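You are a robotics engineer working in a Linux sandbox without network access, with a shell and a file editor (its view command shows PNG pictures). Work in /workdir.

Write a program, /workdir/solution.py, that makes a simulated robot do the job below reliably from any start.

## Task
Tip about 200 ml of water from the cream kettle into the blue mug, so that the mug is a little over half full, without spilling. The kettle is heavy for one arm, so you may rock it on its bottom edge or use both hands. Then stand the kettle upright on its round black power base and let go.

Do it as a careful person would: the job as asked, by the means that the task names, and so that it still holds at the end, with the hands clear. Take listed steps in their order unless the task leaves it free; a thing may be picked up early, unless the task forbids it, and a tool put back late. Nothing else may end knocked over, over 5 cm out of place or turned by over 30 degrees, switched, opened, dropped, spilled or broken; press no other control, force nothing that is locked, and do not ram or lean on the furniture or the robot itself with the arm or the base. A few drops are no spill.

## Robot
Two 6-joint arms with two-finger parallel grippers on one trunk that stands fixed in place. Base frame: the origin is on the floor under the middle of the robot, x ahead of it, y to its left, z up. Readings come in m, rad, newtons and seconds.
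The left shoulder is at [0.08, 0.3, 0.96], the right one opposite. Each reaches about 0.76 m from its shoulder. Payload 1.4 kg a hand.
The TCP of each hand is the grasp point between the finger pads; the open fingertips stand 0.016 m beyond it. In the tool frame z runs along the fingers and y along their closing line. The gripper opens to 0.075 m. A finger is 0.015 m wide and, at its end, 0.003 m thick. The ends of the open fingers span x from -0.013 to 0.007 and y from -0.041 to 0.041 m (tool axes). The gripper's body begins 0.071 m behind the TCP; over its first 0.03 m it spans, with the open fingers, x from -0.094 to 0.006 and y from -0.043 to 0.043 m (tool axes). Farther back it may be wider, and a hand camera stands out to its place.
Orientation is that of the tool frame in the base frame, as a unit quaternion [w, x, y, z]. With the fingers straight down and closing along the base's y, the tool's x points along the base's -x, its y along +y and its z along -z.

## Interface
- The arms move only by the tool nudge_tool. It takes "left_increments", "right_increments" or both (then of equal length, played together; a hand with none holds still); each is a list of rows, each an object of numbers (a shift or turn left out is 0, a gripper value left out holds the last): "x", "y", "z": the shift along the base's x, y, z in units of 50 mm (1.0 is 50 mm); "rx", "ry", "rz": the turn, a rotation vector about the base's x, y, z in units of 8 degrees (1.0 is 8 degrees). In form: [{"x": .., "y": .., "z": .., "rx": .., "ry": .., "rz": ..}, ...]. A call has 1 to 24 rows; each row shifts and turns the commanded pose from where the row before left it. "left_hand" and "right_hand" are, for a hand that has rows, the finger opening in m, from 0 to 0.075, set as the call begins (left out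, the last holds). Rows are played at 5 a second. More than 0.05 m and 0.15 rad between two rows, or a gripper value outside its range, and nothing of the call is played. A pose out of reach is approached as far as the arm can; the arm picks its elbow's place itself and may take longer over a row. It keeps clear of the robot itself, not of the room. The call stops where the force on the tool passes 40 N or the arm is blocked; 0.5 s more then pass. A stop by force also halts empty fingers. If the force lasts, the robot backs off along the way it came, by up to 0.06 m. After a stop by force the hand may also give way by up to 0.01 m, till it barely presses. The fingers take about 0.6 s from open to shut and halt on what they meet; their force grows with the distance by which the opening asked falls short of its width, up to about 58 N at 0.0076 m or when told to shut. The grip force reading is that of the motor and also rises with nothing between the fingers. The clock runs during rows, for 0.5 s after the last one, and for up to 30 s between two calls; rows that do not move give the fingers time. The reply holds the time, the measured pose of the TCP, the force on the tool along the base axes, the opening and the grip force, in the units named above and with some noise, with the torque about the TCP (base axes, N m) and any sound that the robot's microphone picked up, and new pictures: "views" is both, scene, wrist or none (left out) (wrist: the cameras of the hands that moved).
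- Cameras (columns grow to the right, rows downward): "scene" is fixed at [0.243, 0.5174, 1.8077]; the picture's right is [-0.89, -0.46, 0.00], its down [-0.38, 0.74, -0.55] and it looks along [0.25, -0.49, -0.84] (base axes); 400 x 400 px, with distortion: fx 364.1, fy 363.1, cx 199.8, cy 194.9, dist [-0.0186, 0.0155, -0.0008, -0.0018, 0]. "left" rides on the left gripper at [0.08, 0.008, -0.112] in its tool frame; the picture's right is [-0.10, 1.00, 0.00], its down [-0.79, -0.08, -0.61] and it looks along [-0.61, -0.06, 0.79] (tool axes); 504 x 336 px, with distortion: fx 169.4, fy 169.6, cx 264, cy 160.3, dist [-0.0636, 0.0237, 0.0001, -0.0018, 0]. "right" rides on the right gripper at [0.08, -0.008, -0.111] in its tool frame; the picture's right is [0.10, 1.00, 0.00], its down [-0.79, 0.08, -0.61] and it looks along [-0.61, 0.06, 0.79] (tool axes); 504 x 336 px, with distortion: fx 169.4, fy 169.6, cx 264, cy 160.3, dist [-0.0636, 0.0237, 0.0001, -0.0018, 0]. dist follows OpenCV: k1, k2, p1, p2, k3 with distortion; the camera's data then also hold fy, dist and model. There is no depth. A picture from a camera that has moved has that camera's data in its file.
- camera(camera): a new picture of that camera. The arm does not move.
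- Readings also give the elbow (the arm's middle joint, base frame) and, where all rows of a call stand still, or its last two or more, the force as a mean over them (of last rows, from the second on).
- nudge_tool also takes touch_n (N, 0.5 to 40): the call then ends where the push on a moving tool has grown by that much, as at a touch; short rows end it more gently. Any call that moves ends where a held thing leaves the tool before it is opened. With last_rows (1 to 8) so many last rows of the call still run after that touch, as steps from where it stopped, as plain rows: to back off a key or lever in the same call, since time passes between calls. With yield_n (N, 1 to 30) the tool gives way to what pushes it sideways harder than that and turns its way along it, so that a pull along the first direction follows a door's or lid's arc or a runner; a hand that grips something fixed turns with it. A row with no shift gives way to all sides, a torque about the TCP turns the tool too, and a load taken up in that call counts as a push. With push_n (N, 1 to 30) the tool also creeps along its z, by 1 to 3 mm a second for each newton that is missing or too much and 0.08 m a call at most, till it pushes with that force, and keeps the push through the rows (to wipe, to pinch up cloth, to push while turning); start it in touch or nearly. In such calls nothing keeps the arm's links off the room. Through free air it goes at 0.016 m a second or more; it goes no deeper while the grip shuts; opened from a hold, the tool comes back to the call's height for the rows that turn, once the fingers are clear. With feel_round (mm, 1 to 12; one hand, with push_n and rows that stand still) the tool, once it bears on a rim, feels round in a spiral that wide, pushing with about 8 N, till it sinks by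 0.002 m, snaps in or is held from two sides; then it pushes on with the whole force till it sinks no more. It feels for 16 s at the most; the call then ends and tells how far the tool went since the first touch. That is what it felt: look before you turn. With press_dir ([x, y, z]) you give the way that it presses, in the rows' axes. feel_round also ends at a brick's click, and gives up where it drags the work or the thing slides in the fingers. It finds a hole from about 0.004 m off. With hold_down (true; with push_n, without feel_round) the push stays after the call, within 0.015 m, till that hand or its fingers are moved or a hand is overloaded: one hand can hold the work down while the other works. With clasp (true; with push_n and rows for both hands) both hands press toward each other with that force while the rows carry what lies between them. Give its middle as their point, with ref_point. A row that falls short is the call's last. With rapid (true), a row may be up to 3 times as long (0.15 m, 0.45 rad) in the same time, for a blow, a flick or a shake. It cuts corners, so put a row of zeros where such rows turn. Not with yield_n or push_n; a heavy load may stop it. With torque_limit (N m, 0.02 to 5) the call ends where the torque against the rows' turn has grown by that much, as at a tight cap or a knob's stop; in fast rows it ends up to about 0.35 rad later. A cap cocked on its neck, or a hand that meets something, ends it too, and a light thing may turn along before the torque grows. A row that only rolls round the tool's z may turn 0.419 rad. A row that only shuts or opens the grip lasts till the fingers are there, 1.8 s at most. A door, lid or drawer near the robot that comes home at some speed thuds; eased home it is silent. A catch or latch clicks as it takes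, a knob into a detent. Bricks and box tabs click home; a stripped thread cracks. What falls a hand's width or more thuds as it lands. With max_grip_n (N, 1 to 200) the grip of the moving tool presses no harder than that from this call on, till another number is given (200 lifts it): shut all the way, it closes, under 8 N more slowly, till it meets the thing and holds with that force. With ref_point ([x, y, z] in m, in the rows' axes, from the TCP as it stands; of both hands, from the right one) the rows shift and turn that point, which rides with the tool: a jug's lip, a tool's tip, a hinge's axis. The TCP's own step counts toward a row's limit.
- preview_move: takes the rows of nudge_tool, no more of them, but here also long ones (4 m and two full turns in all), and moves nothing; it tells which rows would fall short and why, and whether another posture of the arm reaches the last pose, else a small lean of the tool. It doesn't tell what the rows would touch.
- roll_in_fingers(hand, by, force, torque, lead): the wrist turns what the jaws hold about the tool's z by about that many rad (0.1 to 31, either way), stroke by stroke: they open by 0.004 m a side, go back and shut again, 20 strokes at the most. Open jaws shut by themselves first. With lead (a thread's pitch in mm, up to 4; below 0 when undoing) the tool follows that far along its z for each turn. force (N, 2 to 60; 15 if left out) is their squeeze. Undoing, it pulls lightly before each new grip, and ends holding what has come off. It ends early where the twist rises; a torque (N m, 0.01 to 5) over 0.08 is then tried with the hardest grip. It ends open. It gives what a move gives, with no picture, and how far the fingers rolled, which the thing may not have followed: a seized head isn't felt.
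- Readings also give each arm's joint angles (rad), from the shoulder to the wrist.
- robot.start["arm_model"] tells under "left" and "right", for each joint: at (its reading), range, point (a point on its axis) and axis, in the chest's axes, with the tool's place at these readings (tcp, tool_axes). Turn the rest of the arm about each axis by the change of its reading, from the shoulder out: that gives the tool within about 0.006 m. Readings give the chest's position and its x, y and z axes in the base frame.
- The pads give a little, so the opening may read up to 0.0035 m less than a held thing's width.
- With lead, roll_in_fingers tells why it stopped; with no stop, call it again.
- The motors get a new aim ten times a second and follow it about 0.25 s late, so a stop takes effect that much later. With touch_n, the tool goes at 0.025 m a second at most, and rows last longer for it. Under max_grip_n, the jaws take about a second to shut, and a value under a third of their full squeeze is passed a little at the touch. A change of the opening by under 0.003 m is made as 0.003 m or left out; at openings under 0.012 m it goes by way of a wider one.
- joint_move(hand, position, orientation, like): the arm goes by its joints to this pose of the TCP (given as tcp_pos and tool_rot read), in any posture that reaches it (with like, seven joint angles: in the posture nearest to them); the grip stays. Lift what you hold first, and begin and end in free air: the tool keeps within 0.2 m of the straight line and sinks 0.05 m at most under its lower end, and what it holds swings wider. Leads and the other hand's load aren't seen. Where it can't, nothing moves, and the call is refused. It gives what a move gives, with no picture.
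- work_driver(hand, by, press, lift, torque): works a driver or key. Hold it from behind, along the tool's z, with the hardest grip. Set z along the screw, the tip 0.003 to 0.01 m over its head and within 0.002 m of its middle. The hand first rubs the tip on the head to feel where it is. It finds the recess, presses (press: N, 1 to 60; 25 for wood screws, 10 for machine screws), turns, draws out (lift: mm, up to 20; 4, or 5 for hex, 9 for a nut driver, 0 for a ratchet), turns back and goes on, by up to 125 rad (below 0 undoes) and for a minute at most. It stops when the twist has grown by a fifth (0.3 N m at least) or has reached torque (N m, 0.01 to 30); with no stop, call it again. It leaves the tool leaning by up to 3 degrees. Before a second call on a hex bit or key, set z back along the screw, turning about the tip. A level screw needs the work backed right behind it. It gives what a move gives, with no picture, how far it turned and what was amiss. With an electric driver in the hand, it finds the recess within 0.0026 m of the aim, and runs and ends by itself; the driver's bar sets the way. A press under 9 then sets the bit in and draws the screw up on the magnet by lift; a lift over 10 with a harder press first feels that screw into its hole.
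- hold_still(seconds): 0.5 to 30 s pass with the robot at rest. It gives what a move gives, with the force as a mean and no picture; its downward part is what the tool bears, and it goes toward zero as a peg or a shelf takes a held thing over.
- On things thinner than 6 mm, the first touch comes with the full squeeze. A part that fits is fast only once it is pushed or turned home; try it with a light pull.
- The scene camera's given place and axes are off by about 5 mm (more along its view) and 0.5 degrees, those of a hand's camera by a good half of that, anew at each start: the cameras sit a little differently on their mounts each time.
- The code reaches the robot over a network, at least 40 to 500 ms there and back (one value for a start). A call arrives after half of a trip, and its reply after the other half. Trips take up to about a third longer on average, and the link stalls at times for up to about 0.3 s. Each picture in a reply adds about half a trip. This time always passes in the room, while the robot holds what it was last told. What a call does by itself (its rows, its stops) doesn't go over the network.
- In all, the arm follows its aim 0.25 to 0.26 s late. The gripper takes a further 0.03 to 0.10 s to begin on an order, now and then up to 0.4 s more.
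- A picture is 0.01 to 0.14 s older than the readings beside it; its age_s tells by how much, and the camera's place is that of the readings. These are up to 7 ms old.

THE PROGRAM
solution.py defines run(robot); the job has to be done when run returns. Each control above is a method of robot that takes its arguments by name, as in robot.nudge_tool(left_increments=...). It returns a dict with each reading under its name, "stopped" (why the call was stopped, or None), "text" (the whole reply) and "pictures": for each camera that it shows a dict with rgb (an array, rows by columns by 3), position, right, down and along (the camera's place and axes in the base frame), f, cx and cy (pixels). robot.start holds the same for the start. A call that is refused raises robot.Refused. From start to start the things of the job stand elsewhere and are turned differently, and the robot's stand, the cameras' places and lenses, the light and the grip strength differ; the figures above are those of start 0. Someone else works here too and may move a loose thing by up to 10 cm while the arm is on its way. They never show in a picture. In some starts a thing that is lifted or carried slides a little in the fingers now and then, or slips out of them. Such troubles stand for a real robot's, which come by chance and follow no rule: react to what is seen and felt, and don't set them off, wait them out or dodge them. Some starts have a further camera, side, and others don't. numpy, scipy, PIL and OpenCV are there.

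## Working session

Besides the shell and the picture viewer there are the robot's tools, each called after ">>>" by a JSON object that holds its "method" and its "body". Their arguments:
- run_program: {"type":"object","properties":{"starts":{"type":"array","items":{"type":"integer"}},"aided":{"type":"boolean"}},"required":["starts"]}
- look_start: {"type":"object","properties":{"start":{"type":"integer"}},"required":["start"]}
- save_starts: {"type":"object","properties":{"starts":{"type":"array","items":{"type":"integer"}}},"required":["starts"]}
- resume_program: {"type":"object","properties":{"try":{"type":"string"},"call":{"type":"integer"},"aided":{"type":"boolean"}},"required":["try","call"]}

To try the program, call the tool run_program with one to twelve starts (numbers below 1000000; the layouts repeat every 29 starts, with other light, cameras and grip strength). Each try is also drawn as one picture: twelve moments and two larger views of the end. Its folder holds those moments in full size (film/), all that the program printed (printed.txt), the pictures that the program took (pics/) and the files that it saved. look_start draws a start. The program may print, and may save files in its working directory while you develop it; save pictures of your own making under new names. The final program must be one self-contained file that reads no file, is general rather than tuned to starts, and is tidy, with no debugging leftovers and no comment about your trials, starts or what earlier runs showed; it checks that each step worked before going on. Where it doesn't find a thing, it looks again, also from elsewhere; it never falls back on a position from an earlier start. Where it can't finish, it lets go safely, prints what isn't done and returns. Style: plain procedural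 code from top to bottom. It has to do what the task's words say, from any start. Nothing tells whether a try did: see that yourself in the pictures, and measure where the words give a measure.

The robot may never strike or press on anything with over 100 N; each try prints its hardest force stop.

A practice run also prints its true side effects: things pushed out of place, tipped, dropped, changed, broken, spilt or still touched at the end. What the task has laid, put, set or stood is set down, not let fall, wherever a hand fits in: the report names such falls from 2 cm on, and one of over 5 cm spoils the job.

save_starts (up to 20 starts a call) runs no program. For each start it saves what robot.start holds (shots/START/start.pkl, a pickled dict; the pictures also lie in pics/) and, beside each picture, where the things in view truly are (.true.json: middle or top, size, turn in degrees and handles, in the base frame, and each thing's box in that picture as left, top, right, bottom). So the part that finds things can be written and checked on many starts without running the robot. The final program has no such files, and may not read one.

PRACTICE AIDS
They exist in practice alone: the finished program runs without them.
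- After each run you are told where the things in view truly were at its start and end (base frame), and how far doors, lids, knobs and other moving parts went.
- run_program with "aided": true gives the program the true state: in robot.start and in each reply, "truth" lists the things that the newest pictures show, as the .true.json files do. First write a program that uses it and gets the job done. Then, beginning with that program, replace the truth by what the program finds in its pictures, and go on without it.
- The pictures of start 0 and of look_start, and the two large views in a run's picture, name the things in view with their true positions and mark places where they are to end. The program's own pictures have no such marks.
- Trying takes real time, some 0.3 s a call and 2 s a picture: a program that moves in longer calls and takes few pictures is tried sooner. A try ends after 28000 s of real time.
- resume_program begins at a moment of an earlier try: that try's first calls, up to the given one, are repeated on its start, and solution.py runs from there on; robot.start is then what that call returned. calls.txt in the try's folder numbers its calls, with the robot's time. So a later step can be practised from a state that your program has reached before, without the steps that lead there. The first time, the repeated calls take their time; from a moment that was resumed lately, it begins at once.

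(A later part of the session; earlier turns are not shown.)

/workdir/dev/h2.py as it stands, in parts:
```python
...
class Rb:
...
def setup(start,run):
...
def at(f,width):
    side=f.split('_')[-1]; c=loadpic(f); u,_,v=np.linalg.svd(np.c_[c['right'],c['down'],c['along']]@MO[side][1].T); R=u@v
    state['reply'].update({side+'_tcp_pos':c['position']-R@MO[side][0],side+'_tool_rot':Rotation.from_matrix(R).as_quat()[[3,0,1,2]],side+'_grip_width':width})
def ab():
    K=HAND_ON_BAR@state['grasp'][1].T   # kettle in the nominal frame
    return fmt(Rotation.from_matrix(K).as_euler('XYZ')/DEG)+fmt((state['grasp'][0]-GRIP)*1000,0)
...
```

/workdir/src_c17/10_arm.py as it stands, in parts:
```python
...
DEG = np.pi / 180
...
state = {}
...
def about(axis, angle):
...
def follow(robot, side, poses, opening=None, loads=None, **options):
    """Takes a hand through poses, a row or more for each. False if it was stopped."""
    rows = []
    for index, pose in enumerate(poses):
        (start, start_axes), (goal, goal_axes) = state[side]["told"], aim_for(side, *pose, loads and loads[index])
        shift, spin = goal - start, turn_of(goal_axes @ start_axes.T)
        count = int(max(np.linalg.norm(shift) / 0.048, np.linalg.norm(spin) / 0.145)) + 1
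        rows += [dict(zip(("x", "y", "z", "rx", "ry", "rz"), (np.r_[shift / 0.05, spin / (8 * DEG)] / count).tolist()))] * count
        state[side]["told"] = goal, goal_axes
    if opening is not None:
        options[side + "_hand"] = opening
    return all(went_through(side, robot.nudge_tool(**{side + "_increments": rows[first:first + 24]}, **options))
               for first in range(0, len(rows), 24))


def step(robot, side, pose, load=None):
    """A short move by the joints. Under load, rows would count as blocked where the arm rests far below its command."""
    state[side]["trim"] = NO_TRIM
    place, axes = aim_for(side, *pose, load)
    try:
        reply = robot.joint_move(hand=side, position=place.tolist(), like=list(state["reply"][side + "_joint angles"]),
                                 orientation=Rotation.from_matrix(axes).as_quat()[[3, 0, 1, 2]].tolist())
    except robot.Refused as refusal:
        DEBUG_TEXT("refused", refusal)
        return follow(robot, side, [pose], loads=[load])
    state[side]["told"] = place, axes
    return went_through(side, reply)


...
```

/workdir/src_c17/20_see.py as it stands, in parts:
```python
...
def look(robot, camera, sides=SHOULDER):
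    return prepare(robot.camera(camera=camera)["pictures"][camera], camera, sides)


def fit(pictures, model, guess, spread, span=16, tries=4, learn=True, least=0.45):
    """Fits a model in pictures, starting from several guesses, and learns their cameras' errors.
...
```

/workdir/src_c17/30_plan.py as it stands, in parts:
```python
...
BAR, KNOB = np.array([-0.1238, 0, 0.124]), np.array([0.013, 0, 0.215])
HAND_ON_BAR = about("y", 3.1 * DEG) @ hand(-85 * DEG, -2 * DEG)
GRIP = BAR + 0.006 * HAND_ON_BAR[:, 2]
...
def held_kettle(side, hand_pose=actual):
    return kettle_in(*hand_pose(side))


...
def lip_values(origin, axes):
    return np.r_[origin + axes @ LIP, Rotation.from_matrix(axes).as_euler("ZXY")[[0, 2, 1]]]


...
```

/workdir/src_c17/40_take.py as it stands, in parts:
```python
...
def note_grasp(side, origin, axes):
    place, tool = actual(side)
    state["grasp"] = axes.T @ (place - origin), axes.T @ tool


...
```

View /workdir/view/a.png

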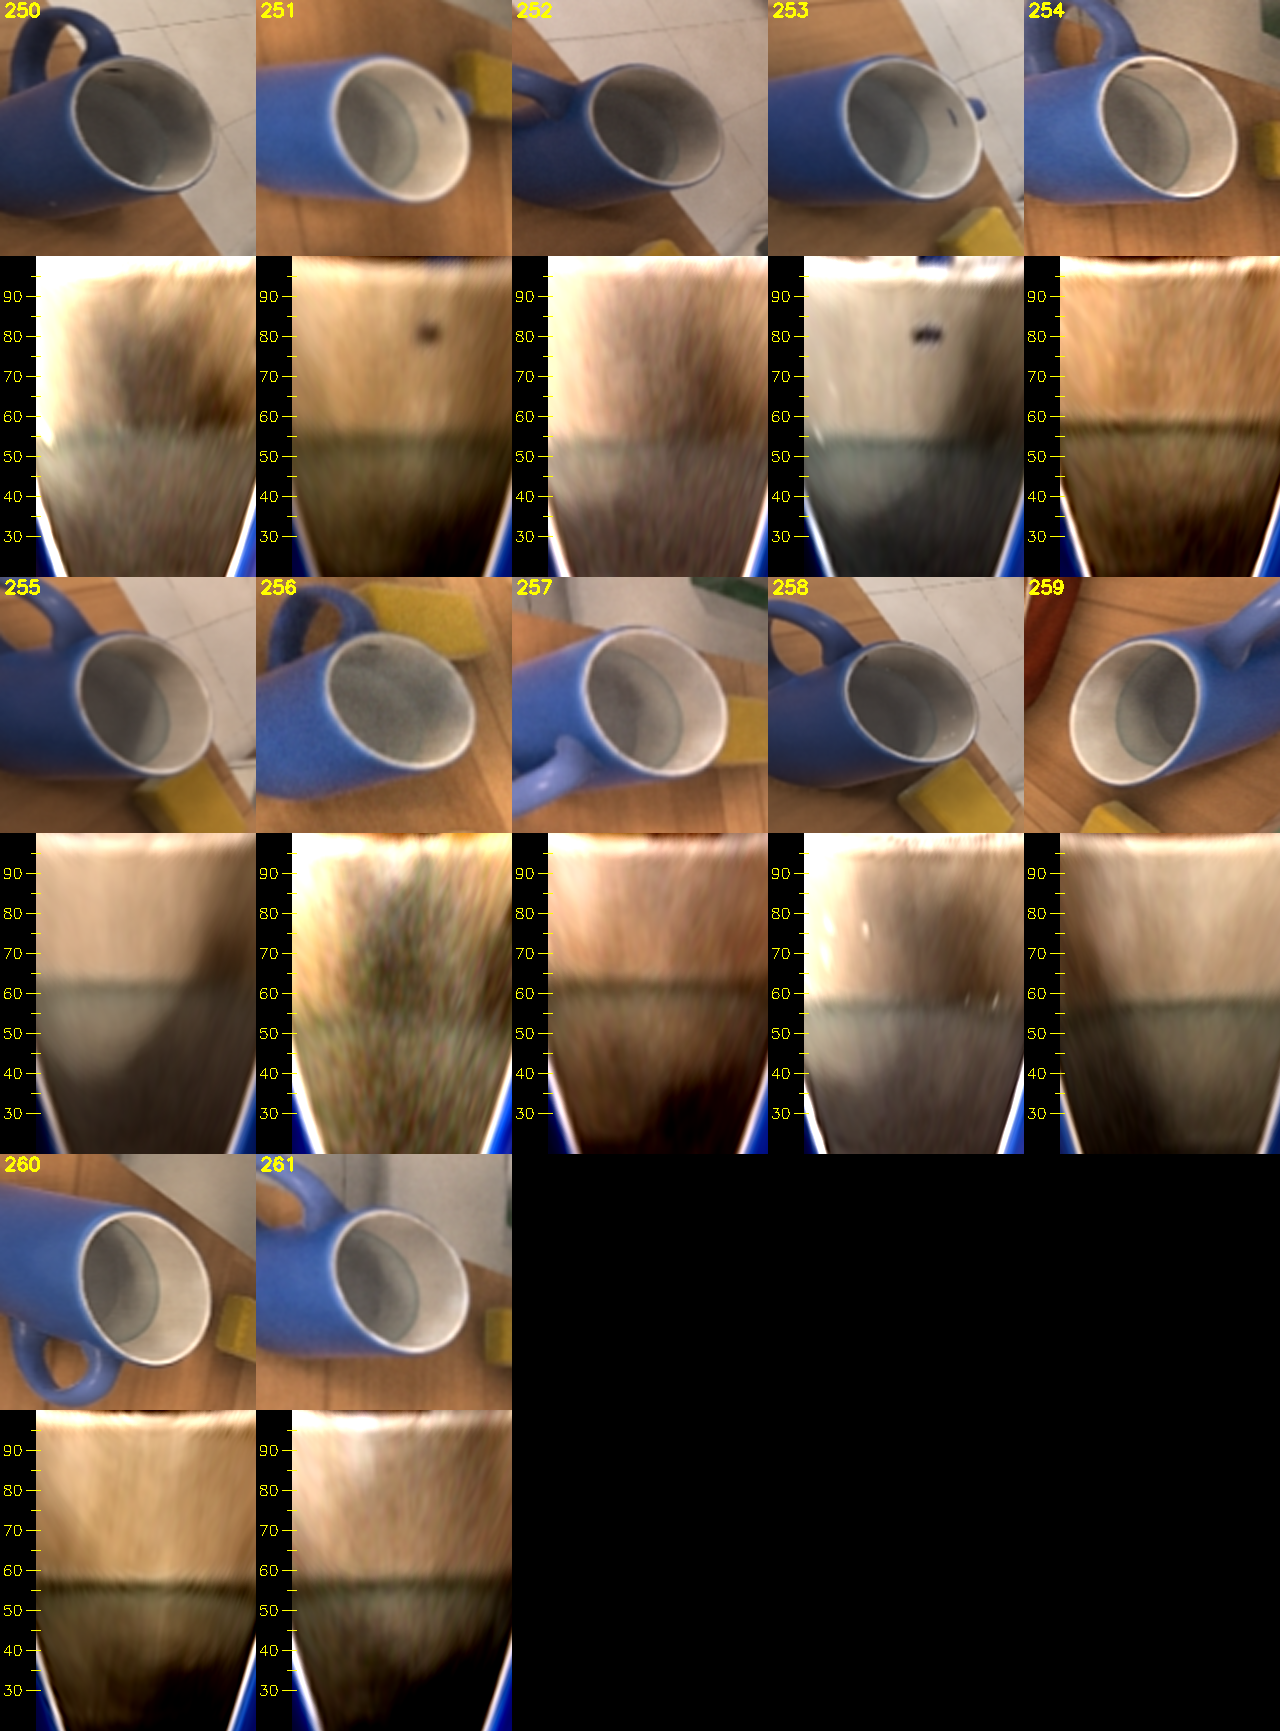

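View /workdir/runs/088_start255/film.png

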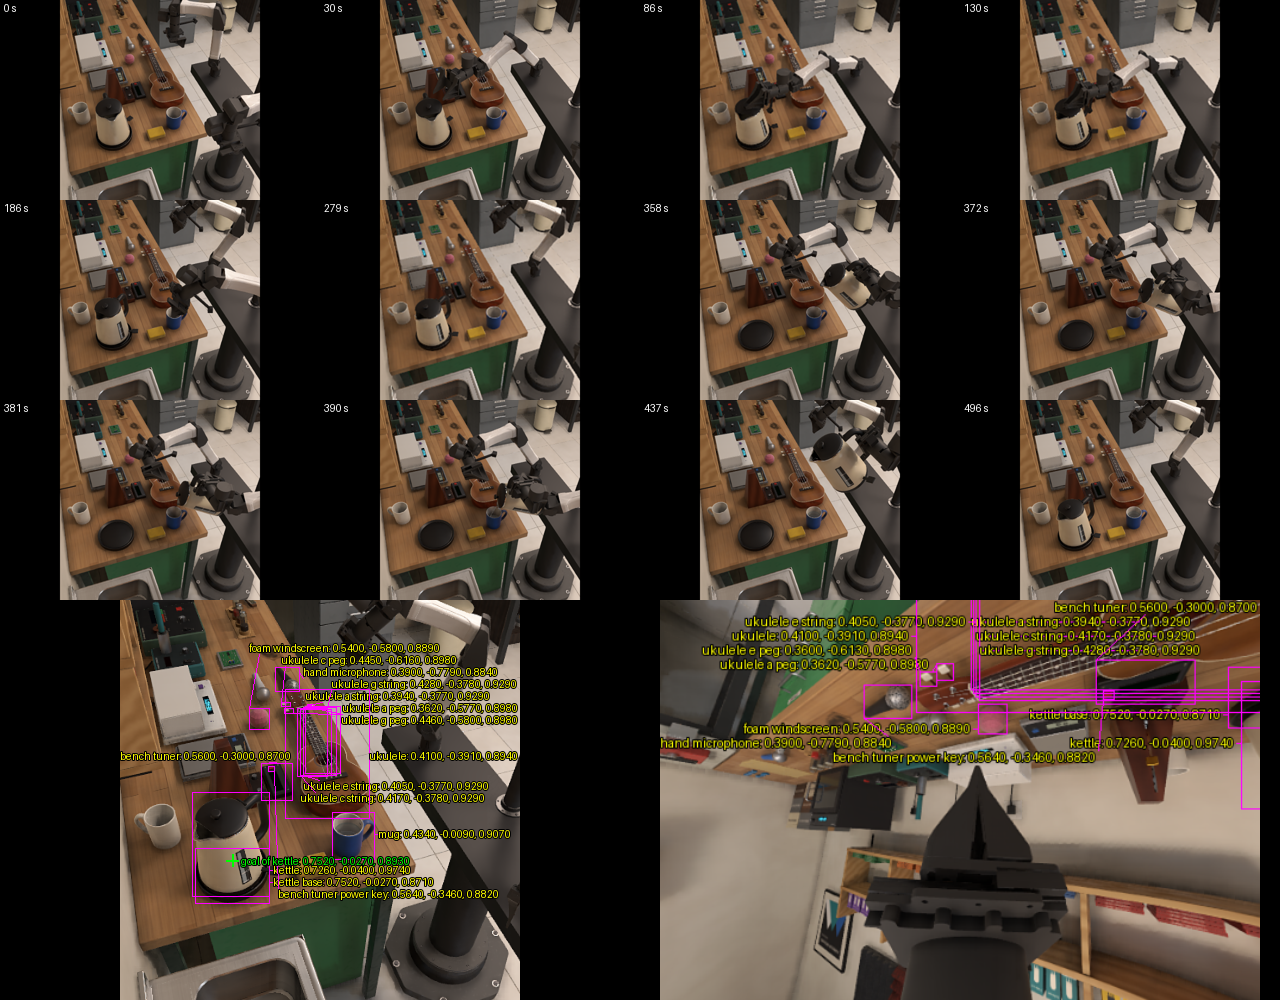

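```bash
cd /workdir && for r in 077 078 088; do echo $r $(grep -h -o "stand [0-9]* mm" runs/${r}_start*/printed.txt | cut -d' ' -f2 | tr '\n' ' '); done; ls runs/088_start255; grep -n -i "stop\|block" runs/088_start255/calls.txt | head; awk '$2>170 && $2<345' runs/088_start255/calls.txt | tr '\n' ';' | sed 's/ s / /g; s/nudge_tool/N/g; s/camera/C/g; s/joint_move/J/g'; echo; ls runs/088_start255/pics/*.png | xargs -n1 basename | tr '\n' ' '; ls runs/088_start255/film
```

```text
077 60 57 58 62 64 61 66 62 64 62
078 61 62 61 61 60 60 61 61 62 62 63
088 58 56 56 56 60 63 58 65 59 59 58 59
calls.txt
film
film.png
pics
printed.txt
solution.py
72 171.8 N;73 173.0 N;74 173.1 C;75 173.2 C;76 173.3 C;77 181.3 N;78 185.5 N;79 185.6 C;80 187.0 C;81 191.5 N;82 191.6 C;83 192.4 C;84 198.4 N;85 200.2 N;86 200.2 C;87 204.9 N;88 207.1 N;89 207.1 C;90 211.6 N;91 211.7 C;92 225.9 N;93 226.0 C;94 239.1 N;95 244.1 N;96 246.0 N;97 246.8 J;98 246.9 C;99 260.3 N;100 261.3 J;101 264.3 N;102 264.4 C;103 265.7 N;104 267.5 N;105 270.9 N;106 272.7 N;107 278.1 N;108 279.3 N;109 279.4 C;110 283.5 N;111 283.6 C;112 284.4 C;113 287.1 N;114 287.1 C;115 288.2 C;116 292.7 N;117 294.5 N;118 294.5 C;119 298.6 N;120 300.6 N;121 300.6 C;122 304.9 N;123 305.0 C;124 316.9 N;125 316.9 C;126 331.6 N;127 332.5 J;128 333.3 J;129 334.2 J;130 335.0 J;131 335.9 J;132 336.7 J;133 337.6 J;134 338.4 J;135 338.5 C;
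000_left.png 000_right.png 000_scene.png 000_side.png 003_left.png 007_right.png 008_scene.png 011_scene.png 012_right.png 015_scene.png 016_right.png 020_scene.png 036_scene.png 037_right.png 039_scene.png 040_right.png 044_scene.png 059_scene.png 060_right.png 062_scene.png 063_right.png 067_scene.png 081_scene.png 082_right.png 084_scene.png 087_scene.png 088_side.png 089_right.png 092_scene.png 093_side.png 094_right.png 098_scene.png 099_left.png 101_scene.png 102_left.png 105_scene.png 108_left.png 111_left.png 114_left.png 120_left.png 125_scene.png 133_scene.png 135_scene.png 136_left.png 138_scene.png 139_left.png 142_scene.png 145_left.png 147_left.png 150_left.png 161_left.png 166_scene.png 167_side.png 168_right.png 171_right.png 172_side.png 173_scene.png 176_right.png 177_side.png 178_scene.png 181_right.png 182_side.png 183_scene.png 185_right.png 186_side.png 187_scene.png 189_right.png 190_side.png 191_scene.png 193_right.png 194_side.png 195_scene.png 197_right.png 198_side.png 199_scene.png 201_right.png 202_side.png 203_scene.png 205_right.png 206_side.png 207_scene.png 209_right.png 210_side.png 211_scene.png 213_right.png 214_side.png 215_scene.png 217_right.png 218_side.png 219_scene.png 221_right.png 222_side.png 223_scene.png 225_right.png 226_side.png 227_scene.png 229_right.png 230_side.png 231_scene.png 233_right.png 243_right.png 244_right.png 245_right.png 248_left.png 249_scene.png 259_left.png 260_scene.png 263_left.png 268_left.png 271_scene.png 278_scene.png 00_0s.png
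01_30s.png
02_86s.png
03_130s.png
04_186s.png
05_279s.png
06_358s.png
07_372s.png
08_381s.png
09_390s.png
10_437s.png
11_496s.png
```

```bash
cd /workdir && python - <<'E'
import cv2,glob,numpy as np,os
fs=sorted(glob.glob('runs/088_start255/pics/*_scene.png'))
tiles=[]
ref=None
for f in fs:
    im=cv2.imread(f); cr=im[200:270,195:265]
    t=cv2.resize(cr,(140,140),interpolation=cv2.INTER_CUBIC)
    g=cv2.GaussianBlur(cr.astype(np.float32),(0,0),0.8)
    if ref is None: ref=g
    d=cv2.resize(np.clip(np.abs(g-ref)*8,0,255).astype(np.uint8),(140,140),interpolation=cv2.INTER_NEAREST)
    cv2.putText(t,os.path.basename(f)[:3],(2,14),0,0.5,(0,255,255),1); tiles.append(np.vstack([t,d]))
keep=[t for t,f in zip(tiles,fs) if not 178<int(os.path.basename(f)[:3])<228]
while len(keep)%10: keep.append(0*keep[0])
cv2.imwrite('view/a.png',np.vstack([np.hstack(keep[i:i+10]) for i in range(0,len(keep),10)]))
E
awk '$2>400' runs/088_start255/calls.txt | tr '\n' ';' | sed 's/ s / /g; s/nudge_tool/N/g; s/camera/C/g; s/joint_move/J/g'
```

```text
208 400.5 J;209 401.3 J;210 402.1 J;211 403.0 J;212 403.8 J;213 404.6 J;214 405.4 J;215 406.2 J;216 406.3 C;217 406.4 C;218 406.6 C;219 412.3 N;220 413.1 N;221 413.1 C;222 418.2 C;223 419.8 J;224 420.6 J;225 421.5 J;226 422.3 J;227 423.2 J;228 424.1 J;229 424.9 J;230 425.9 J;231 426.8 J;232 426.9 C;233 437.2 C;234 438.4 J;235 443.2 N;236 443.3 C;237 456.3 N;238 461.3 N;239 462.7 N;240 462.8 C;241 477.5 N;242 480.5 N;243 480.6 C;244 482.0 N;245 483.8 N;246 487.2 N;247 489.0 N;248 494.4 N;249 495.6 N;250 495.6 C;
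```

View /workdir/view/a.png

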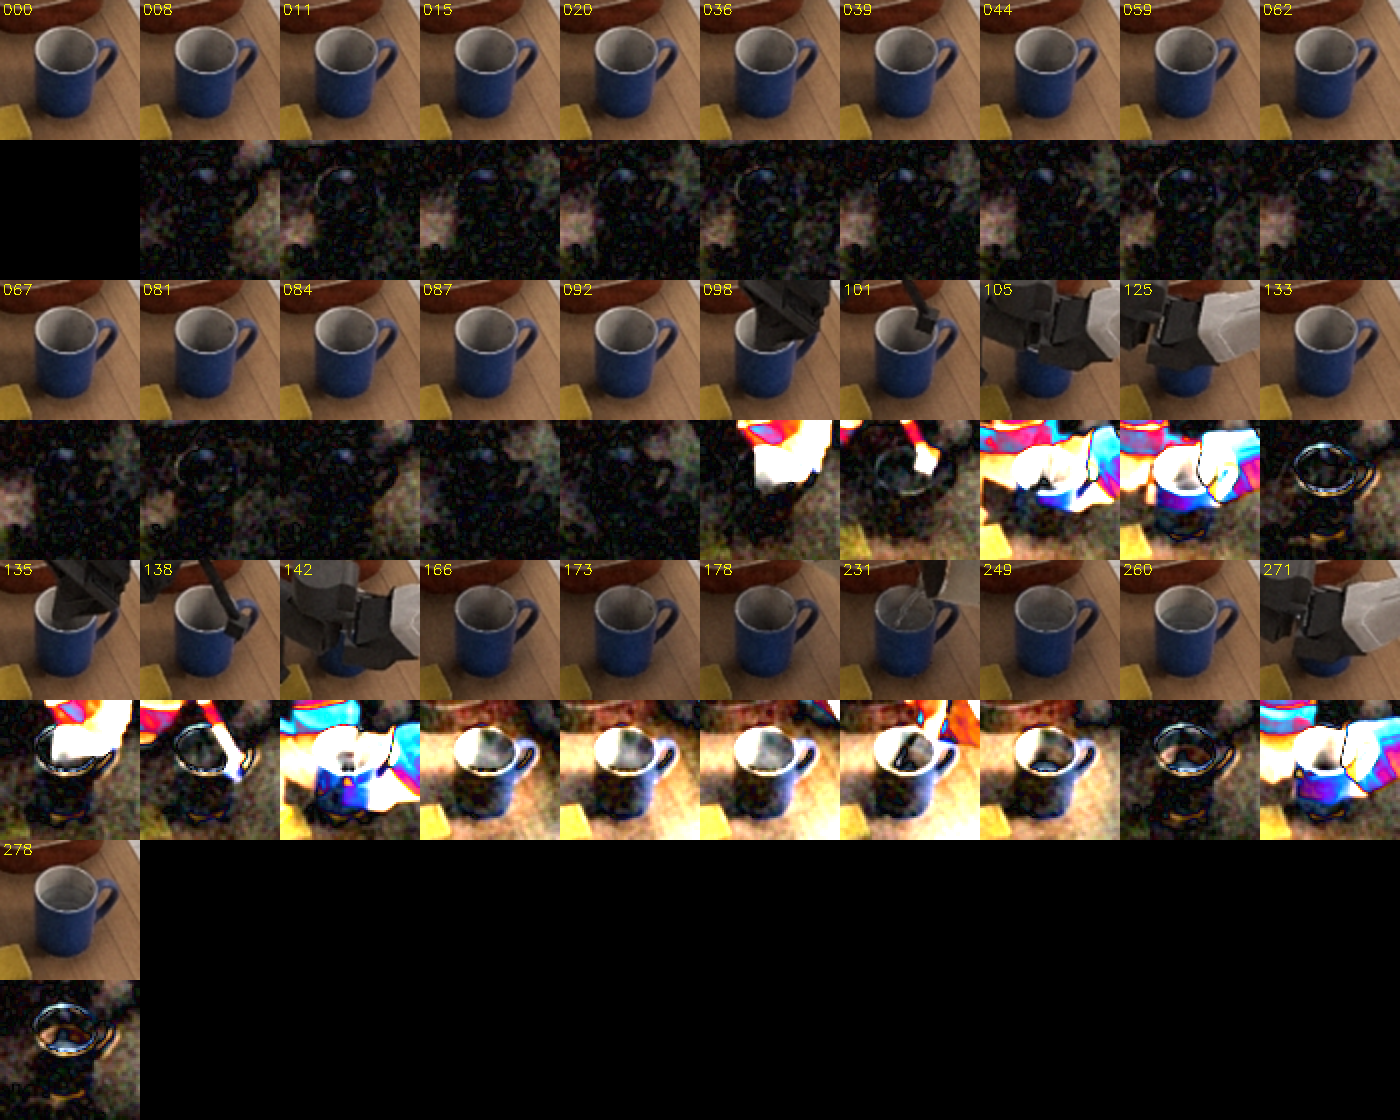

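```bash
cd /workdir && python - <<'E'
import glob,os,re
for r in sorted(glob.glob('runs/07[78]_start*')+glob.glob('runs/088_start*')):
    seq=''.join({'scene':'s','side':'d','left':'L','right':'R'}[f.split('_')[-1][:-4]] for f in sorted(glob.glob(r+'/pics/*.png')))
    seq=re.sub(r'(Rd?s){4,}','<pour>',seq); seq=re.sub(r'(Ld?s){6,}','<pourL>',seq)
    t=open(r+'/calls.txt').read().split('\n')[-2].split()[1]
    print(r[5:8],r[-3:],int(r.split('start')[-1])%29,t,seq)
E
cat dev/h7.py | head -50
```

```text
077 220 17 331.3 LRsLRssRsRssRsRssRsRssRssRsRsLsLsLLLLsR<pour>RRRRLsLsLss
077 221 18 415.7 LRsdLRssLsLssLsLssLsLssLssdRsdRsLsLsLLLLsdR<pour>RRRRLsLsLss
077 222 19 439.1 LRsdLRssLsLssLsLssLsLssLsLssLsdLsdsLssdRsdRsLsLsLLLLsdR<pour>RRRRLsLsdLss
077 223 20 409.7 LRsdLRssLsLssLsLssLsLssLssdRsdRsLsLsLLLLsdR<pour>RRRRLsLsLss
077 224 21 491.3 LRsLRssRsRssRsRssRsRssRsRssRssRsRsLsLsLLLLsR<pour>RRRRLsLsLsLss
077 225 22 482.1 LRsdLRssLsLssLsLssLsLssLsLssLsLssLssdRsdRsLsLsLLLLsdR<pour>RRRRLsLsLss
077 226 23 349.0 LRsdLRssRsRssRsRssRsRssRssdRsdRsLsLsLLLLsdR<pour>RRRRLsLsLss
077 227 24 485.5 LRsdLRssLsLssLsLssLsLssLsLssLssdRsdRsLsLsLLLLsdR<pour>RRRRLsLsLss
077 228 25 338.5 LRsdLRssLsLssLsLssLsLssLssdRsdRsLsLsLLLLsdR<pour>RRRRLsLsLss
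077 248 16 477.6 LRsdLRssLsLssLsLssLsLssLsLssLssdRsdRsLsLsLLLLsdR<pour>RRRRLsLsLss
078 229 26 361.5 LRsdLRssLsLssLsLssLsLssLssdRsdRsLsLsLLLLsdR<pour>RRRRLsLsLss
078 230 27 437.7 LRsdLRssRsRsdsRsRssRsRssRssdRsdRsLsLsLLLLsdR<pour>RRRRLsLsLss
078 231 28 413.0 LRsdLRssLsLssLsLssLsLssLsLssLssdRsdRsLsLsLLLLsdR<pour>RRRRLsLsdLss
078 232 0 532.0 LRsdLRssLsLssLsLssLssdRsdRsLsLsLLLLsdRRdsRdsRRRRLsdRRdsRdsRRRRLsdRRdsRdsRRRRLsdRRdsRdsRRRRLsLsLsdsdsdLsdsdLsdRsdLsdRsdLsdR
078 233 1 427.4 LRsdLRssLsLssLsLssLsLssLssdRsdRsLsLsLLLLsdR<pour>RRRRLsLsLss
078 234 2 381.3 LRsdLRssLsLssLsLssLsLssLssdRsdRsLsLsLLLLsdR<pour>RRRRLsLsLss
078 235 3 522.4 LRsdLRssLsLssLsLssLsLssLsLssLsLssLssdRsdRsLsLsLLLLsdR<pour>RRRRLsLsLss
078 236 4 450.9 LRsdLRssLsLssLsLssLsLssLsLssLsLssLssdRsdRsLsLsLLLLsdR<pour>RRRRLsLsLss
078 237 5 520.6 LRsLRssLsLssLsLssLsLssLsLssLsLssLsLssLsLssLsLssLssRsRsLsLsLLLLsR<pour>RRRRLsLsLss
078 238 6 299.6 LRsLRssLsLssLssRsRsLsLsLLLLsR<pour>RRRRLsLsLss
078 240 8 444.5 LRsLRssLsLssLsLssLsLssLsLssLssRsRsLsLsLLLLsR<pour>RRRRLsLsLss
078 243 11 459.1 LRsdLRssLsLssLsLssLsLsLsLssdRsdRsLsLsLLLLsdR<pour>RRRRLsLsLss
088 250 18 398.6 LRsLRssLsLssLsLssLsLssLssRsRsLsLsLLLLsR<pour>RRRRLsLsLss
088 251 19 536.4 LRsdLRssLsLssLsLssLsLssLssdRsdRsLsLsLLLsssLsLsLLLLsdR<pour>RRRRLsLsLss
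088 252 20 507.6 LRsdLRssLsLssLsLssLsLssLsLssLssdRsdRsLsLsLLLLsdR<pour>RRRRLsLsLss
088 253 21 456.8 LRsdLRssRsRssRsRssRsRssRssdRsdRsLsLsLLLLLsdR<pour>RRRRLsLsLss
088 254 22 551.9 LRsdLRssLsLssLsLssLsLssLsLssLsLssLssdRsdRsLsLsLLLsssLsLsLLLLsdR<pour>RRRRLsLsLss
088 255 23 495.6 LRsdLRssRsRssRsRssRsRssRssdRsdRsLsLsLLLLsssLsLsLLLLsdR<pour>RRRRLsLsLLss
088 256 24 411.8 LRsdLRssLsLssLsLssLsLssLssdRsdRsLsLsLLLLsdR<pour>RRRRLsLsLss
088 257 25 424.7 LRsdLRssLsLssLsLssLsLssLssdRsdRsLsLsLLLLsdR<pour>RRRRLsLsdLss
088 258 26 411.7 LRsdLRssLsLssLsLssLsLssLssdRsdRsLsLsLLLLsdR<pour>RRRRLsLsLss
088 259 27 242.1 LRsdLRsssdLsdLsRsRsRRRRsdL<pourL>LLLLRsRsRss
088 260 28 598.5 LRsdLRssLsLssLsLssLsLssLsLssLssdRsdRsLsLsLLLLsssLsLsLLLsssLsLsLLLLsdR<pour>RRRRLsLsLss
088 261 0 351.8 LRsdLRssLsLssLsLssLssdRsdRsLsLsLLLLsdR<pour>RRRRLsLsdLss
exec(open('/workdir/dev/h2.py').read().split("if __name__")[0])
fs=setup(232,'078'); st=pickle.loads(pickle.load(open('/workdir/runs/078_start232/states.pkl','rb'))[75]); state.update(errors=st['errors'],fixed=['scene','side'])
DEBUG_TEXT=print; ims=[]
for l,r,sc,sd in (('108_left','112_right','110_scene','111_side'),('221_left','010_right','222_scene','111_side')):
    at(D+l,0.0228); at(D+r,0.0); state['grasp']=GRIP,HAND_ON_BAR; t=time.time(); print(see_grasp(Rb(D+l,D+sc,D+sd),'left'),ab(),time.time()-t)
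    p=look(Rb(D+sc),'scene'); ims.append(overlay(p,lambda v:[(kettle_outline,*held_kettle('left'))],state['errors'],3,30,True))
G=state['grasp']
mont(ims,2,'/workdir/view/a.png',1)
def cyl(b,m): return np.hypot(np.maximum(np.hypot(b[:,0]-m[0],b[:,1]-m[1])-0.04,0),np.maximum(b[:,2]-BENCH-0.095,0))-b[:,3]
state['errors']=np.zeros(48); side='left'
def gr(a,b,dz): K=about('x',a*DEG)@about('z',b*DEG); return BAR+[0,0,dz]+K.T@(GRIP-BAR),K.T@HAND_ON_BAR
for s in (26,10,23,17,1):
    T=load(s)[1]; state['base']=np.array(T['kettle base']['centre'][:2]); mug=tm(T)
    for g in ((0,0,0),(10,0,0),(24,-11,.015),(24,-22,.015),(48,-55,.018)):
        state['grasp']=gr(*g); dn=way_down(side); end=np.r_[(dn[-1][0]+dn[-1][1]@TOE)[:2],lip_values(*dn[-1])[3:]]
        f=lambda H:f"{min(cyl(arm_balls(side,*h),mug).min() for h in H)*1000:.0f}/{min(spare_reach(side,*h) for h in H)*1000:.0f}"
        out=[f'land {f([hand_on(*p) for p in dn])} {fmt(end[3:]/DEG,0)}']
        if g[0]==0:
            o=np.r_[state['base'],FOOT]; a=toe_values(0.08,handy_spout(side),9*DEG); b=over_base(side,-0.05); out.append('walk '+f([hand_on(*on_toe(a+(b-a)*x)) for x in np.linspace(0,1,12)]))
        if g[0]>14:
            low=np.r_[end[:3],min(end[3],32*DEG),end[4]]; h0=hand_on(*on_toe(low)); out.append('low '+f([h0])); state['grasp']=np.r_[GRIP[:2],state['grasp'][0][2]],HAND_ON_BAR
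            end=np.r_[end[:2],handy_spout(side)-10*DEG,20*DEG,0]; h1=hand_on(*on_toe(end)); sp=turn_of(h1[1]@h0[1].T)
            out.append('sq '+f([(h0[0]+(h1[0]-h0[0])*x,turn(sp*x)@h0[1]) for x in np.linspace(0,1,8)]))
        seat=toe_values(0.08,handy_spout(side),10*DEG); out.append('seat '+f([hand_on(*on_toe(end+(seat-end)*x)) for x in np.linspace(0,1,12)]))
        print(s,g,*out)
```

```bash
cd /workdir && sed -n 1,40p dev/h2.py; nproc; grep -n -B2 -A22 "def look" src/20_see.py; diff <(cat src_c16/50_carry.py) src/50_carry.py | head -120
```

```text
exec(open('/workdir/dev/rep.py').read())
import time
class Rb:
    def __init__(s,*fs): s.f={f.split('_')[-1]:f for f in fs}
    def camera(s,camera): return {'pictures':{camera:loadpic(s.f[camera])}}
def setup(start,run):
    global S,MO,D
    S=pickle.load(open(f'/workdir/shots/{start}/start.pkl','rb')); D=f'/workdir/runs/{run}_start{start}/pics/'; MO={}
    for side in SHOULDER:
        state['reply']=S; P,R=measured(side); c=S['pictures'][side]; MO[side]=R.T@(np.array(c['position'])-P), R.T@np.c_[c['right'],c['down'],c['along']]
    state['reply']={k:v for k,v in S.items() if k!='pictures'}
    state.update(errors=np.zeros(48),doubt=np.diag(np.r_[HAND_DOUBT,HAND_DOUBT,FIXED_DOUBT,FIXED_DOUBT]**2),grasp=(GRIP,HAND_ON_BAR),weight=WEIGHT,fixed=['scene'])
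    fs=sorted(f[:-4] for f in glob.glob(D+'*.png'))
    for side in SHOULDER:
        f=[f for f in fs if f.endswith(side)][1]; at(f,0.075); see_fingers(Rb(f),side)
    return fs
def at(f,width):
    side=f.split('_')[-1]; c=loadpic(f); u,_,v=np.linalg.svd(np.c_[c['right'],c['down'],c['along']]@MO[side][1].T); R=u@v
    state['reply'].update({side+'_tcp_pos':c['position']-R@MO[side][0],side+'_tool_rot':Rotation.from_matrix(R).as_quat()[[3,0,1,2]],side+'_grip_width':width})
def ab():
    K=HAND_ON_BAR@state['grasp'][1].T   # kettle in the nominal frame
    return fmt(Rotation.from_matrix(K).as_euler('XYZ')/DEG)+fmt((state['grasp'][0]-GRIP)*1000,0)
if __name__=='__main__':
  for run,start in [('078',s) for s in (232,229,230,231,233,234,235,236,237,238,240,243)]+[('077',s) for s in (220,224,226)]+[('074',219)]:
    fs=setup(start,run); out=[]
    for f in [f for f in fs if f.endswith('left')][2:]:
        at(f,0.0225); h=held_kettle('left'); v=lip_values(*h)
        if measured('left')[0][2]>1.16 and v[4]>25*DEG and abs(v[5])<15*DEG and len(out)<2:
            state['grasp']=GRIP,HAND_ON_BAR; ok=see_grasp(Rb(f),'left'); out.append(f'{os.path.basename(f)} {ok} {ab()}'); state['grasp']=GRIP,HAND_ON_BAR
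    print(start,out,flush=True)
2
367-
368-
369:def look(robot, camera, sides=SHOULDER):
370-    return prepare(robot.camera(camera=camera)["pictures"][camera], camera, sides)
371-
372-
373-def fit(pictures, model, guess, spread, span=16, tries=4, learn=True, least=0.45):
374-    """Fits a model in pictures, starting from several guesses, and learns their cameras' errors.
375-
376-    Gives the model's values, or None if the last picture doesn't show it. Others that don't are left out."""
377-    prior, random, best = np.r_[state["errors"], guess], np.random.default_rng(0), None
378-    doubt = np.diag(np.r_[np.zeros(48), spread] ** 2)
379-    doubt[:48, :48] = state["doubt"] * learn
380-    for picture in pictures:
381-        if learn and picture["joints"] is not None:
382-            doubt[CAMERAS[picture["camera"]][:6], CAMERAS[picture["camera"]][:6]] += JOINT_PLAY**2
383-    for trial in range(tries):
384-        loose = trial % 2
385-        values, rest = random.multivariate_normal(prior, 0.3 * (trial > 1) * doubt, check_valid="ignore"), doubt
386-        for picture in pictures:
387-            values, rest = shifted(picture, model, values, rest, best_shift(picture, model, values, span)[0])
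388-        values, rest, found, in_sight = refine(pictures, model, values, prior, doubt * 4**loose, (14, 14, 9) * loose + (6, 4, 3, 2, 2))
389-        if best is None or found @ in_sight > best[2] @ best[3] + 0.02:
390-            best = values, rest, found, in_sight
391-        if best[2].min() > 0.75:
23c23
< def carry(robot, side, poses, shares):
---
> def carry(robot, side, poses, shares, **options):
26c26
<     if not follow(robot, side, [hand_on(*pose) for pose in poses], loads=loads) and holds_handle(side):
---
>     if not follow(robot, side, [hand_on(*pose) for pose in poses], loads=loads, **options) and holds_handle(side):
30a31,35
> def hanging(tilt):
>     """The kettle's tilt and lean for carrying it at this tilt. The hand keeps its attitude if the kettle has turned in it."""
>     return lip_values(UP, kettle_axes(0, tilt, LEAN) @ HAND_ON_BAR @ state["grasp"][1].T)[4:]
> 
> 
35c40
<     axes = hand_on(UP, kettle_axes(swing + 14 * DEG, 35 * DEG))[1]
---
>     axes = hand_on(UP, kettle_axes(swing + 14 * DEG, *hanging(35 * DEG)))[1]
57,58c62,64
<     """The kettle's origin and axes for the x and y of its toe on the base, its spout bearing and its tilt."""
<     return kettle_with(TOE, np.r_[values[:2], FOOT], *values[2:])
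---
>     """The kettle's origin and axes for the x and y of its toe on the base, its spout bearing, tilt and lean."""
>     axes = kettle_axes(*values[2:])
>     return np.r_[values[:2] - axes[:2] @ TOE, FOOT + TOE[0] * flat(axes[2])], axes
61c67
< def toe_values(ahead, spout, tilt):
---
> def toe_values(ahead, spout, tilt, lean=0.0):
63c69
<     return np.r_[state["base"] + ahead * unit(spout)[:2], spout, tilt]
---
>     return np.r_[state["base"] + ahead * unit(spout)[:2], spout, tilt, lean]
68c74
<     return np.r_[(origin + axes @ TOE)[:2], lip_values(origin, axes)[3:5]]
---
>     return np.r_[(origin + axes @ TOE)[:2], lip_values(origin, axes)[3:]]
74c80
<     return carry(robot, side, [on_toe(values * [1, 1, 1, share]) for share in shares], RESTING * shares)
---
>     return carry(robot, side, [on_toe(values * [1, 1, 1, share, share]) for share in shares], RESTING * shares)
85c91
<     return toe_values(ahead, handy_spout(side) - 23 * DEG, 22 * DEG)
---
>     return toe_values(ahead, handy_spout(side) - 23 * DEG, *hanging(27 * DEG))
93c99
<     rocked, drawn = np.r_[(origin + axes @ TOE)[:2], state["kettle"][2], 9 * DEG], over_base(side, -0.05)
---
>     rocked, drawn = np.r_[(origin + axes @ TOE)[:2], state["kettle"][2], 9 * DEG, 0], over_base(side, -0.05)
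147a154,168
> def square_grasp(robot, side):
>     """Eases the grip and turns the hand square to the handle while the kettle sinks nearly flat, where it can't lean along."""
>     start = toe_now(side)
>     walk(robot, side, start, np.r_[start[:3], min(start[3], 32 * DEG), start[4]], [POISED] * 3, 8)
>     state["grasp"] = np.r_[GRIP[:2], state["grasp"][0][2]], HAND_ON_BAR
>     (place, axes), (goal, goal_axes) = sent(side), hand_on(*on_toe(np.r_[start[:2], handy_spout(side) - 10 * DEG, 12 * DEG, 0]))
>     spin = turn_of(goal_axes @ axes.T)
>     poses = [kettle_in(place + (goal - place) * share, turn(spin * share) @ axes) for share in np.r_[0, 0, eased(18), 1, 1]]
>     TELL(robot, side, "lowered")
>     carry(robot, side, poses, [RESTING] * len(poses), max_grip_n=10)
>     carry(robot, side, poses[-1:] * 4, [POISED] * 4, max_grip_n=200)
>     see_grasp(robot, side)
>     TELL(robot, side, "squared")
> 
> 
149a171,173
>     for _ in range(2):
>         if holds_handle(side) and flat(grasp_turn()) > 14 * DEG and toe_now(side)[3] > 10 * DEG:
>             square_grasp(robot, side)
152c176
<         start[3] = seat[3]
---
>         start[3:] = seat[3:]
162c186
<         start, seat = seat, seat - np.r_[1.3 * seen[0], 0, 0]
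---
>         start, seat = seat, seat - np.r_[1.3 * seen[0], 0, 0, 0]
```

```bash
cd /workdir && ls shots | tr '\n' ' ' | head -c 600; echo; cat dev/rep.py | head -30
```

```text
0 1 10 11 12 13 14 15 16 17 18 19 2 20 21 219 22 220 224 226 229 23 230 231 232 233 234 235 236 237 238 24 240 243 25 26 27 28 29 3 30 31 32 33 34 35 36 37 38 39 4 5 6 7 8 9 
exec(open('/workdir/dev/vis.py').read())
for f in ('40_take','50_carry','60_pour'): exec(compile(open(f'/workdir/src/{f}.py').read(),f,'exec'))
_d=open('/workdir/src/dbg.py').read()
exec(_d[_d.index('LOG = []'):_d.index('def DEBUG_FIT')]); exec(_d[_d.index('def fv('):_d.index('def TELL')])
def DEBUG_SAY(*a): pass
DEBUG_TEXT=TELL=DEBUG_POUR=DEBUG_SAY
CACHE={}
def index(run):
    if run not in CACHE:
        calls=[int(l.split()[0]) for l in open(f'/workdir/runs/{run}/calls.txt') if l.split()[-1]=='camera']
        files=sorted(f[:-4] for f in glob.glob(f'/workdir/runs/{run}/pics/*.png') if not os.path.basename(f).startswith('000'))
        S=pickle.load(open(f'/workdir/runs/{run}/states.pkl','rb')); calls=[c for c in calls if c in S]
        CACHE[run]=dict(zip(calls,files[-len(calls):])),S
    return CACHE[run]
def cams(run): return {n:f.split('_')[-1] for n,f in index(run)[0].items()}
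def restore(run,n):
    S=index(run)[1]; state.update(pickle.loads(S[n])); TRUTH[:]=state.get('truth') or state['reply'].get('truth',[])
def pic(run,n,**k):
    f=index(run)[0][n]; return prepare(loadpic(f),f.split('_')[-1],**k)
class Replay:
    "gives the saved pictures nearest to call n"
    def __init__(s,run,n): s.run,s.n=run,n; restore(run,n)
    def camera(s,camera):
        m=min((m for m,c in cams(s.run).items() if c==camera),key=lambda m:abs(m-s.n)); return {'pictures':{camera:loadpic(index(s.run)[0][m])}}
```

>>> {"method": "save_starts", "body": {"starts": [250,251,252,253,254,255,256,257,258,260,261]}}

```text
shots/250: start.pkl, pics/000_scene.true.json, pics/000_right.true.json, pics/000_left.true.json
shots/251: start.pkl, pics/000_scene.true.json, pics/000_right.true.json, pics/000_left.true.json, pics/000_side.true.json
shots/252: start.pkl, pics/000_scene.true.json, pics/000_right.true.json, pics/000_left.true.json, pics/000_side.true.json
shots/253: start.pkl, pics/000_scene.true.json, pics/000_right.true.json, pics/000_left.true.json, pics/000_side.true.json
shots/254: start.pkl, pics/000_scene.true.json, pics/000_right.true.json, pics/000_left.true.json, pics/000_side.true.json
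shots/255: start.pkl, pics/000_scene.true.json, pics/000_right.true.json, pics/000_left.true.json, pics/000_side.true.json
shots/256: start.pkl, pics/000_scene.true.json, pics/000_right.true.json, pics/000_left.true.json, pics/000_side.true.json
shots/257: start.pkl, pics/000_scene.true.json, pics/000_right.true.json, pics/000_left.true.json, pics/000_side.true.json
shots/258: start.pkl, pics/000_scene.true.json, pics/000_right.true.json, pics/000_left.true.json, pics/000_side.true.json
shots/260: start.pkl, pics/000_scene.true.json, pics/000_right.true.json, pics/000_left.true.json, pics/000_side.true.json
shots/261: start.pkl, pics/000_scene.true.json, pics/000_right.true.json, pics/000_left.true.json, pics/000_side.true.json
```

```bash
cd /workdir && cat > dev/h8.py <<'E'
exec(open('/workdir/dev/h2.py').read().split("if __name__")[0])
import re
def quick(f):
    at(f,0.0225); state['grasp']=GRIP,HAND_ON_BAR; origin,axes=held_kettle('left'); picture=look(Rb(f),'left',['left'])
    def kih(values):
        turned = axes @ about("x", values[3]) @ about("y", values[4]) @ about("z", values[5])
        return [(kettle_outline, origin + axes @ (BAR + values[:3]) - turned @ BAR, turned)]
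    v=fit([picture],kih,np.zeros(6),[0.002,0.008,0.012,0.25,0.06,0.25],8,16,False,0.5)
    if v is None: return 'none'
    pose=kih(v)[0][1:]; note_grasp('left',*pose); return ab()+' tl'+fmt(lip_values(*pose)[4:]/DEG,0)
for a in sys.argv[1:]:
    run,start=a.split(':'); fs=setup(int(start),run)
    seq=''.join({'scene':'s','side':'d','left':'L','right':'R'}[f.split('_')[-1]] for f in fs)
    idx=[i for m in re.finditer('L{3,}',seq) for i in range(m.start(),m.end())]+[seq.rindex('L')]
    print(a,flush=True)
    for i in idx: print('   ',os.path.basename(fs[i]),quick(fs[i]),flush=True)
E
export OMP_NUM_THREADS=1; (timeout 280 python dev/h8.py 088:255 088:251 088:254 088:250 088:252 078:229 078:235 > /tmp/a1.txt 2>&1 &) ; timeout 280 python dev/h8.py 088:260 088:253 088:256 088:257 088:261 078:231 078:236 > /tmp/a2.txt 2>&1; sleep 5; cat /tmp/a1.txt /tmp/a2.txt
```

```text
088:255
    108_left [1.9 -0.2 0.3][1 1 -1] tl[1 -2]
    111_left [1.8 -0.2 0.6][1 2 -1] tl[9 -2]
    114_left [13.9 -4.3 -6.6][2 2 18] tl[17 -2]
    120_left [0.1 -4.9 -4.8][1 8 17] tl[6 -2]
    145_left [2.0 -0.1 0.3][1 3 1] tl[0 -2]
    147_left [1.3 -0.4 0.7][1 3 1] tl[8 -2]
    150_left [6.3 0.4 0.9][1 1 1] tl[22 -6]
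    161_left [12.3 1.1 2.8][1 4 1] tl[41 4]
    268_left [3.7 0.1 -2.9][2 2 5] tl[9 -0]
088:251
    112_left [1.7 0.5 0.7][1 3 -2] tl[-1 -0]
    115_left [1.1 0.0 0.6][1 2 -1] tl[6 -1]
    118_left [8.6 0.4 1.2][1 1 -0] tl[22 -3]
    142_left [-0.1 -0.3 -1.2][1 1 1] tl[-2 -2]
    144_left [0.6 -0.0 -0.1][1 2 -1] tl[6 -0]
    147_left [7.4 0.4 5.3][1 11 -2] tl[22 -2]
    163_left [13.7 1.4 2.3][1 0 1] tl[40 4]
    270_left [13.4 1.1 1.5][1 -1 2] tl[25 3]
088:254
    153_left [2.1 0.3 0.1][1 5 -2] tl[3 3]
    155_left [2.3 0.2 -0.2][1 4 -2] tl[11 3]
    158_left [10.3 0.3 0.8][0 2 -1] tl[27 -2]
    181_left [2.2 -0.0 -0.6][1 2 -2] tl[3 2]
    183_left [2.1 -0.3 0.9][1 5 -3] tl[11 3]
    186_left [3.1 -0.2 0.8][0 4 -3] tl[28 -7]
    202_left [3.7 0.0 1.6][1 3 1] tl[47 1]
    306_left [4.9 0.3 1.5][0 3 -2] tl[30 -3]
088:250
    110_left [2.3 0.2 -1.3][1 2 -0] tl[3 4]
    113_left [2.1 -0.3 -1.0][1 1 0] tl[11 3]
    115_left [2.1 0.2 -0.8][1 2 -0] tl[28 -8]
    127_left [5.5 1.3 1.0][1 2 -0] tl[49 5]
    212_left [4.4 0.7 0.7][1 1 -0] tl[30 -4]
088:252
    132_left [1.5 -0.5 -0.8][0 5 1] tl[3 0]
    134_left [1.3 -0.9 -0.8][0 5 1] tl[11 0]
    137_left [3.9 0.4 -1.3][1 2 0] tl[25 -7]
    148_left [7.3 0.9 3.7][1 9 6] tl[48 6]
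    248_left [13.1 1.8 -2.7][2 -3 15] tl[29 2]
078:229
    109_left [3.5 -0.2 0.3][0 10 1] tl[4 5]
    112_left [2.9 -0.5 -0.8][0 7 1] tl[12 4]
    115_left [3.1 0.3 -1.7][1 5 2] tl[25 2]
    124_left [4.0 1.0 -2.2][0 5 2] tl[49 -1]
    224_left [3.9 0.4 -1.0][1 6 2] tl[26 2]
078:235
    150_left [-0.1 -0.6 -0.6][1 3 -2] tl[2 -0]
    152_left [0.9 -0.7 1.2][1 5 -3] tl[10 1]
    155_left [0.2 -0.5 -0.6][1 2 -2] tl[22 -1]
    170_left [-1.6 -0.9 -0.1][0 5 3] tl[45 -2]
    271_left [4.9 -0.2 -3.1][1 3 5] tl[23 -1]
088:260
    135_left [0.9 -0.5 -1.0][1 4 -3] tl[-0 0]
    138_left [0.6 -0.5 -1.0][1 4 -3] tl[8 1]
    140_left [13.6 0.6 -0.4][1 4 -3] tl[23 2]
    145_left [4.8 -0.5 -7.9][1 2 -1] tl[9 3]
    168_left [0.9 -0.2 -0.3][1 6 -2] tl[-0 0]
    170_left [-0.2 -0.6 -1.1][1 4 -2] tl[7 0]
    173_left [9.1 0.6 4.4][1 12 -4] tl[24 0]
    196_left [-0.2 -0.9 -1.9][1 4 -0] tl[-1 -0]
    198_left [-0.1 -0.8 -0.9][1 5 -1] tl[7 0]
    201_left [4.6 -0.1 2.2][1 11 -2] tl[24 -4]
    218_left [7.5 1.0 -0.2][1 4 2] tl[45 3]
    323_left [9.5 0.7 1.0][0 6 -1] tl[26 -0]
088:253
    107_left [1.8 -1.1 0.5][1 3 8] tl[3 -3]
    113_left [1.6 0.5 4.3][0 0 1] tl[3 -2]
    115_left [1.7 0.2 4.4][-0 0 1] tl[10 -2]
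    118_left [0.6 0.3 4.8][0 2 1] tl[22 -8]
    130_left [-0.6 -0.9 4.0][0 -1 2] tl[42 -0]
    222_left [4.8 0.2 3.0][1 1 2] tl[24 -5]
088:256
    111_left [1.0 -0.2 0.5][1 -1 -1] tl[2 -3]
    114_left [1.3 -0.1 1.4][1 0 -1] tl[10 -2]
    117_left [1.1 -0.9 5.7][1 10 -2] tl[24 -9]
    132_left [0.8 -0.4 1.7][1 1 -1] tl[45 -2]
    237_left [3.5 0.5 7.2][1 11 -3] tl[27 -4]
088:257
    111_left [1.1 -0.1 0.0][1 1 -0] tl[2 -3]
    114_left [1.9 -0.2 0.2][1 1 0] tl[9 -2]
    116_left [2.2 -0.6 0.9][0 1 0] tl[23 -10]
    130_left [3.7 -0.3 2.2][0 1 0] tl[44 1]
    235_left [3.6 -0.6 2.2][0 1 0] tl[25 -6]
088:261
    087_left [1.9 0.3 -0.0][1 1 -1] tl[0 1]
    090_left [0.8 -0.3 -0.4][1 0 -2] tl[8 1]
    093_left [0.8 -0.6 0.9][1 3 -2] tl[24 -9]
    110_left [3.4 0.1 4.2][1 7 1] tl[44 5]
    209_left [2.2 -0.6 2.1][1 2 -3] tl[26 -6]
078:231
    128_left [0.5 -0.0 -1.0][1 2 -2] tl[0 -0]
    130_left [1.7 -0.1 0.6][1 4 -3] tl[8 2]
    133_left [1.6 -0.3 -0.9][1 0 -2] tl[19 -1]
    148_left [0.3 -2.6 -21.6][15 -21 10] tl[35 -15]
    271_left [28.8 3.6 -19.6][2 2 16] tl[23 4]
078:236
    148_left [2.4 -0.1 0.8][1 9 -3] tl[1 3]
    150_left [2.3 -0.4 0.6][1 7 -3] tl[9 3]
    153_left [2.1 -0.8 -0.5][1 5 -2] tl[21 1]
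    165_left [1.9 -0.3 0.6][1 8 -3] tl[46 -0]
    279_left [1.6 -0.1 -1.2][1 4 -2] tl[23 -0]
```

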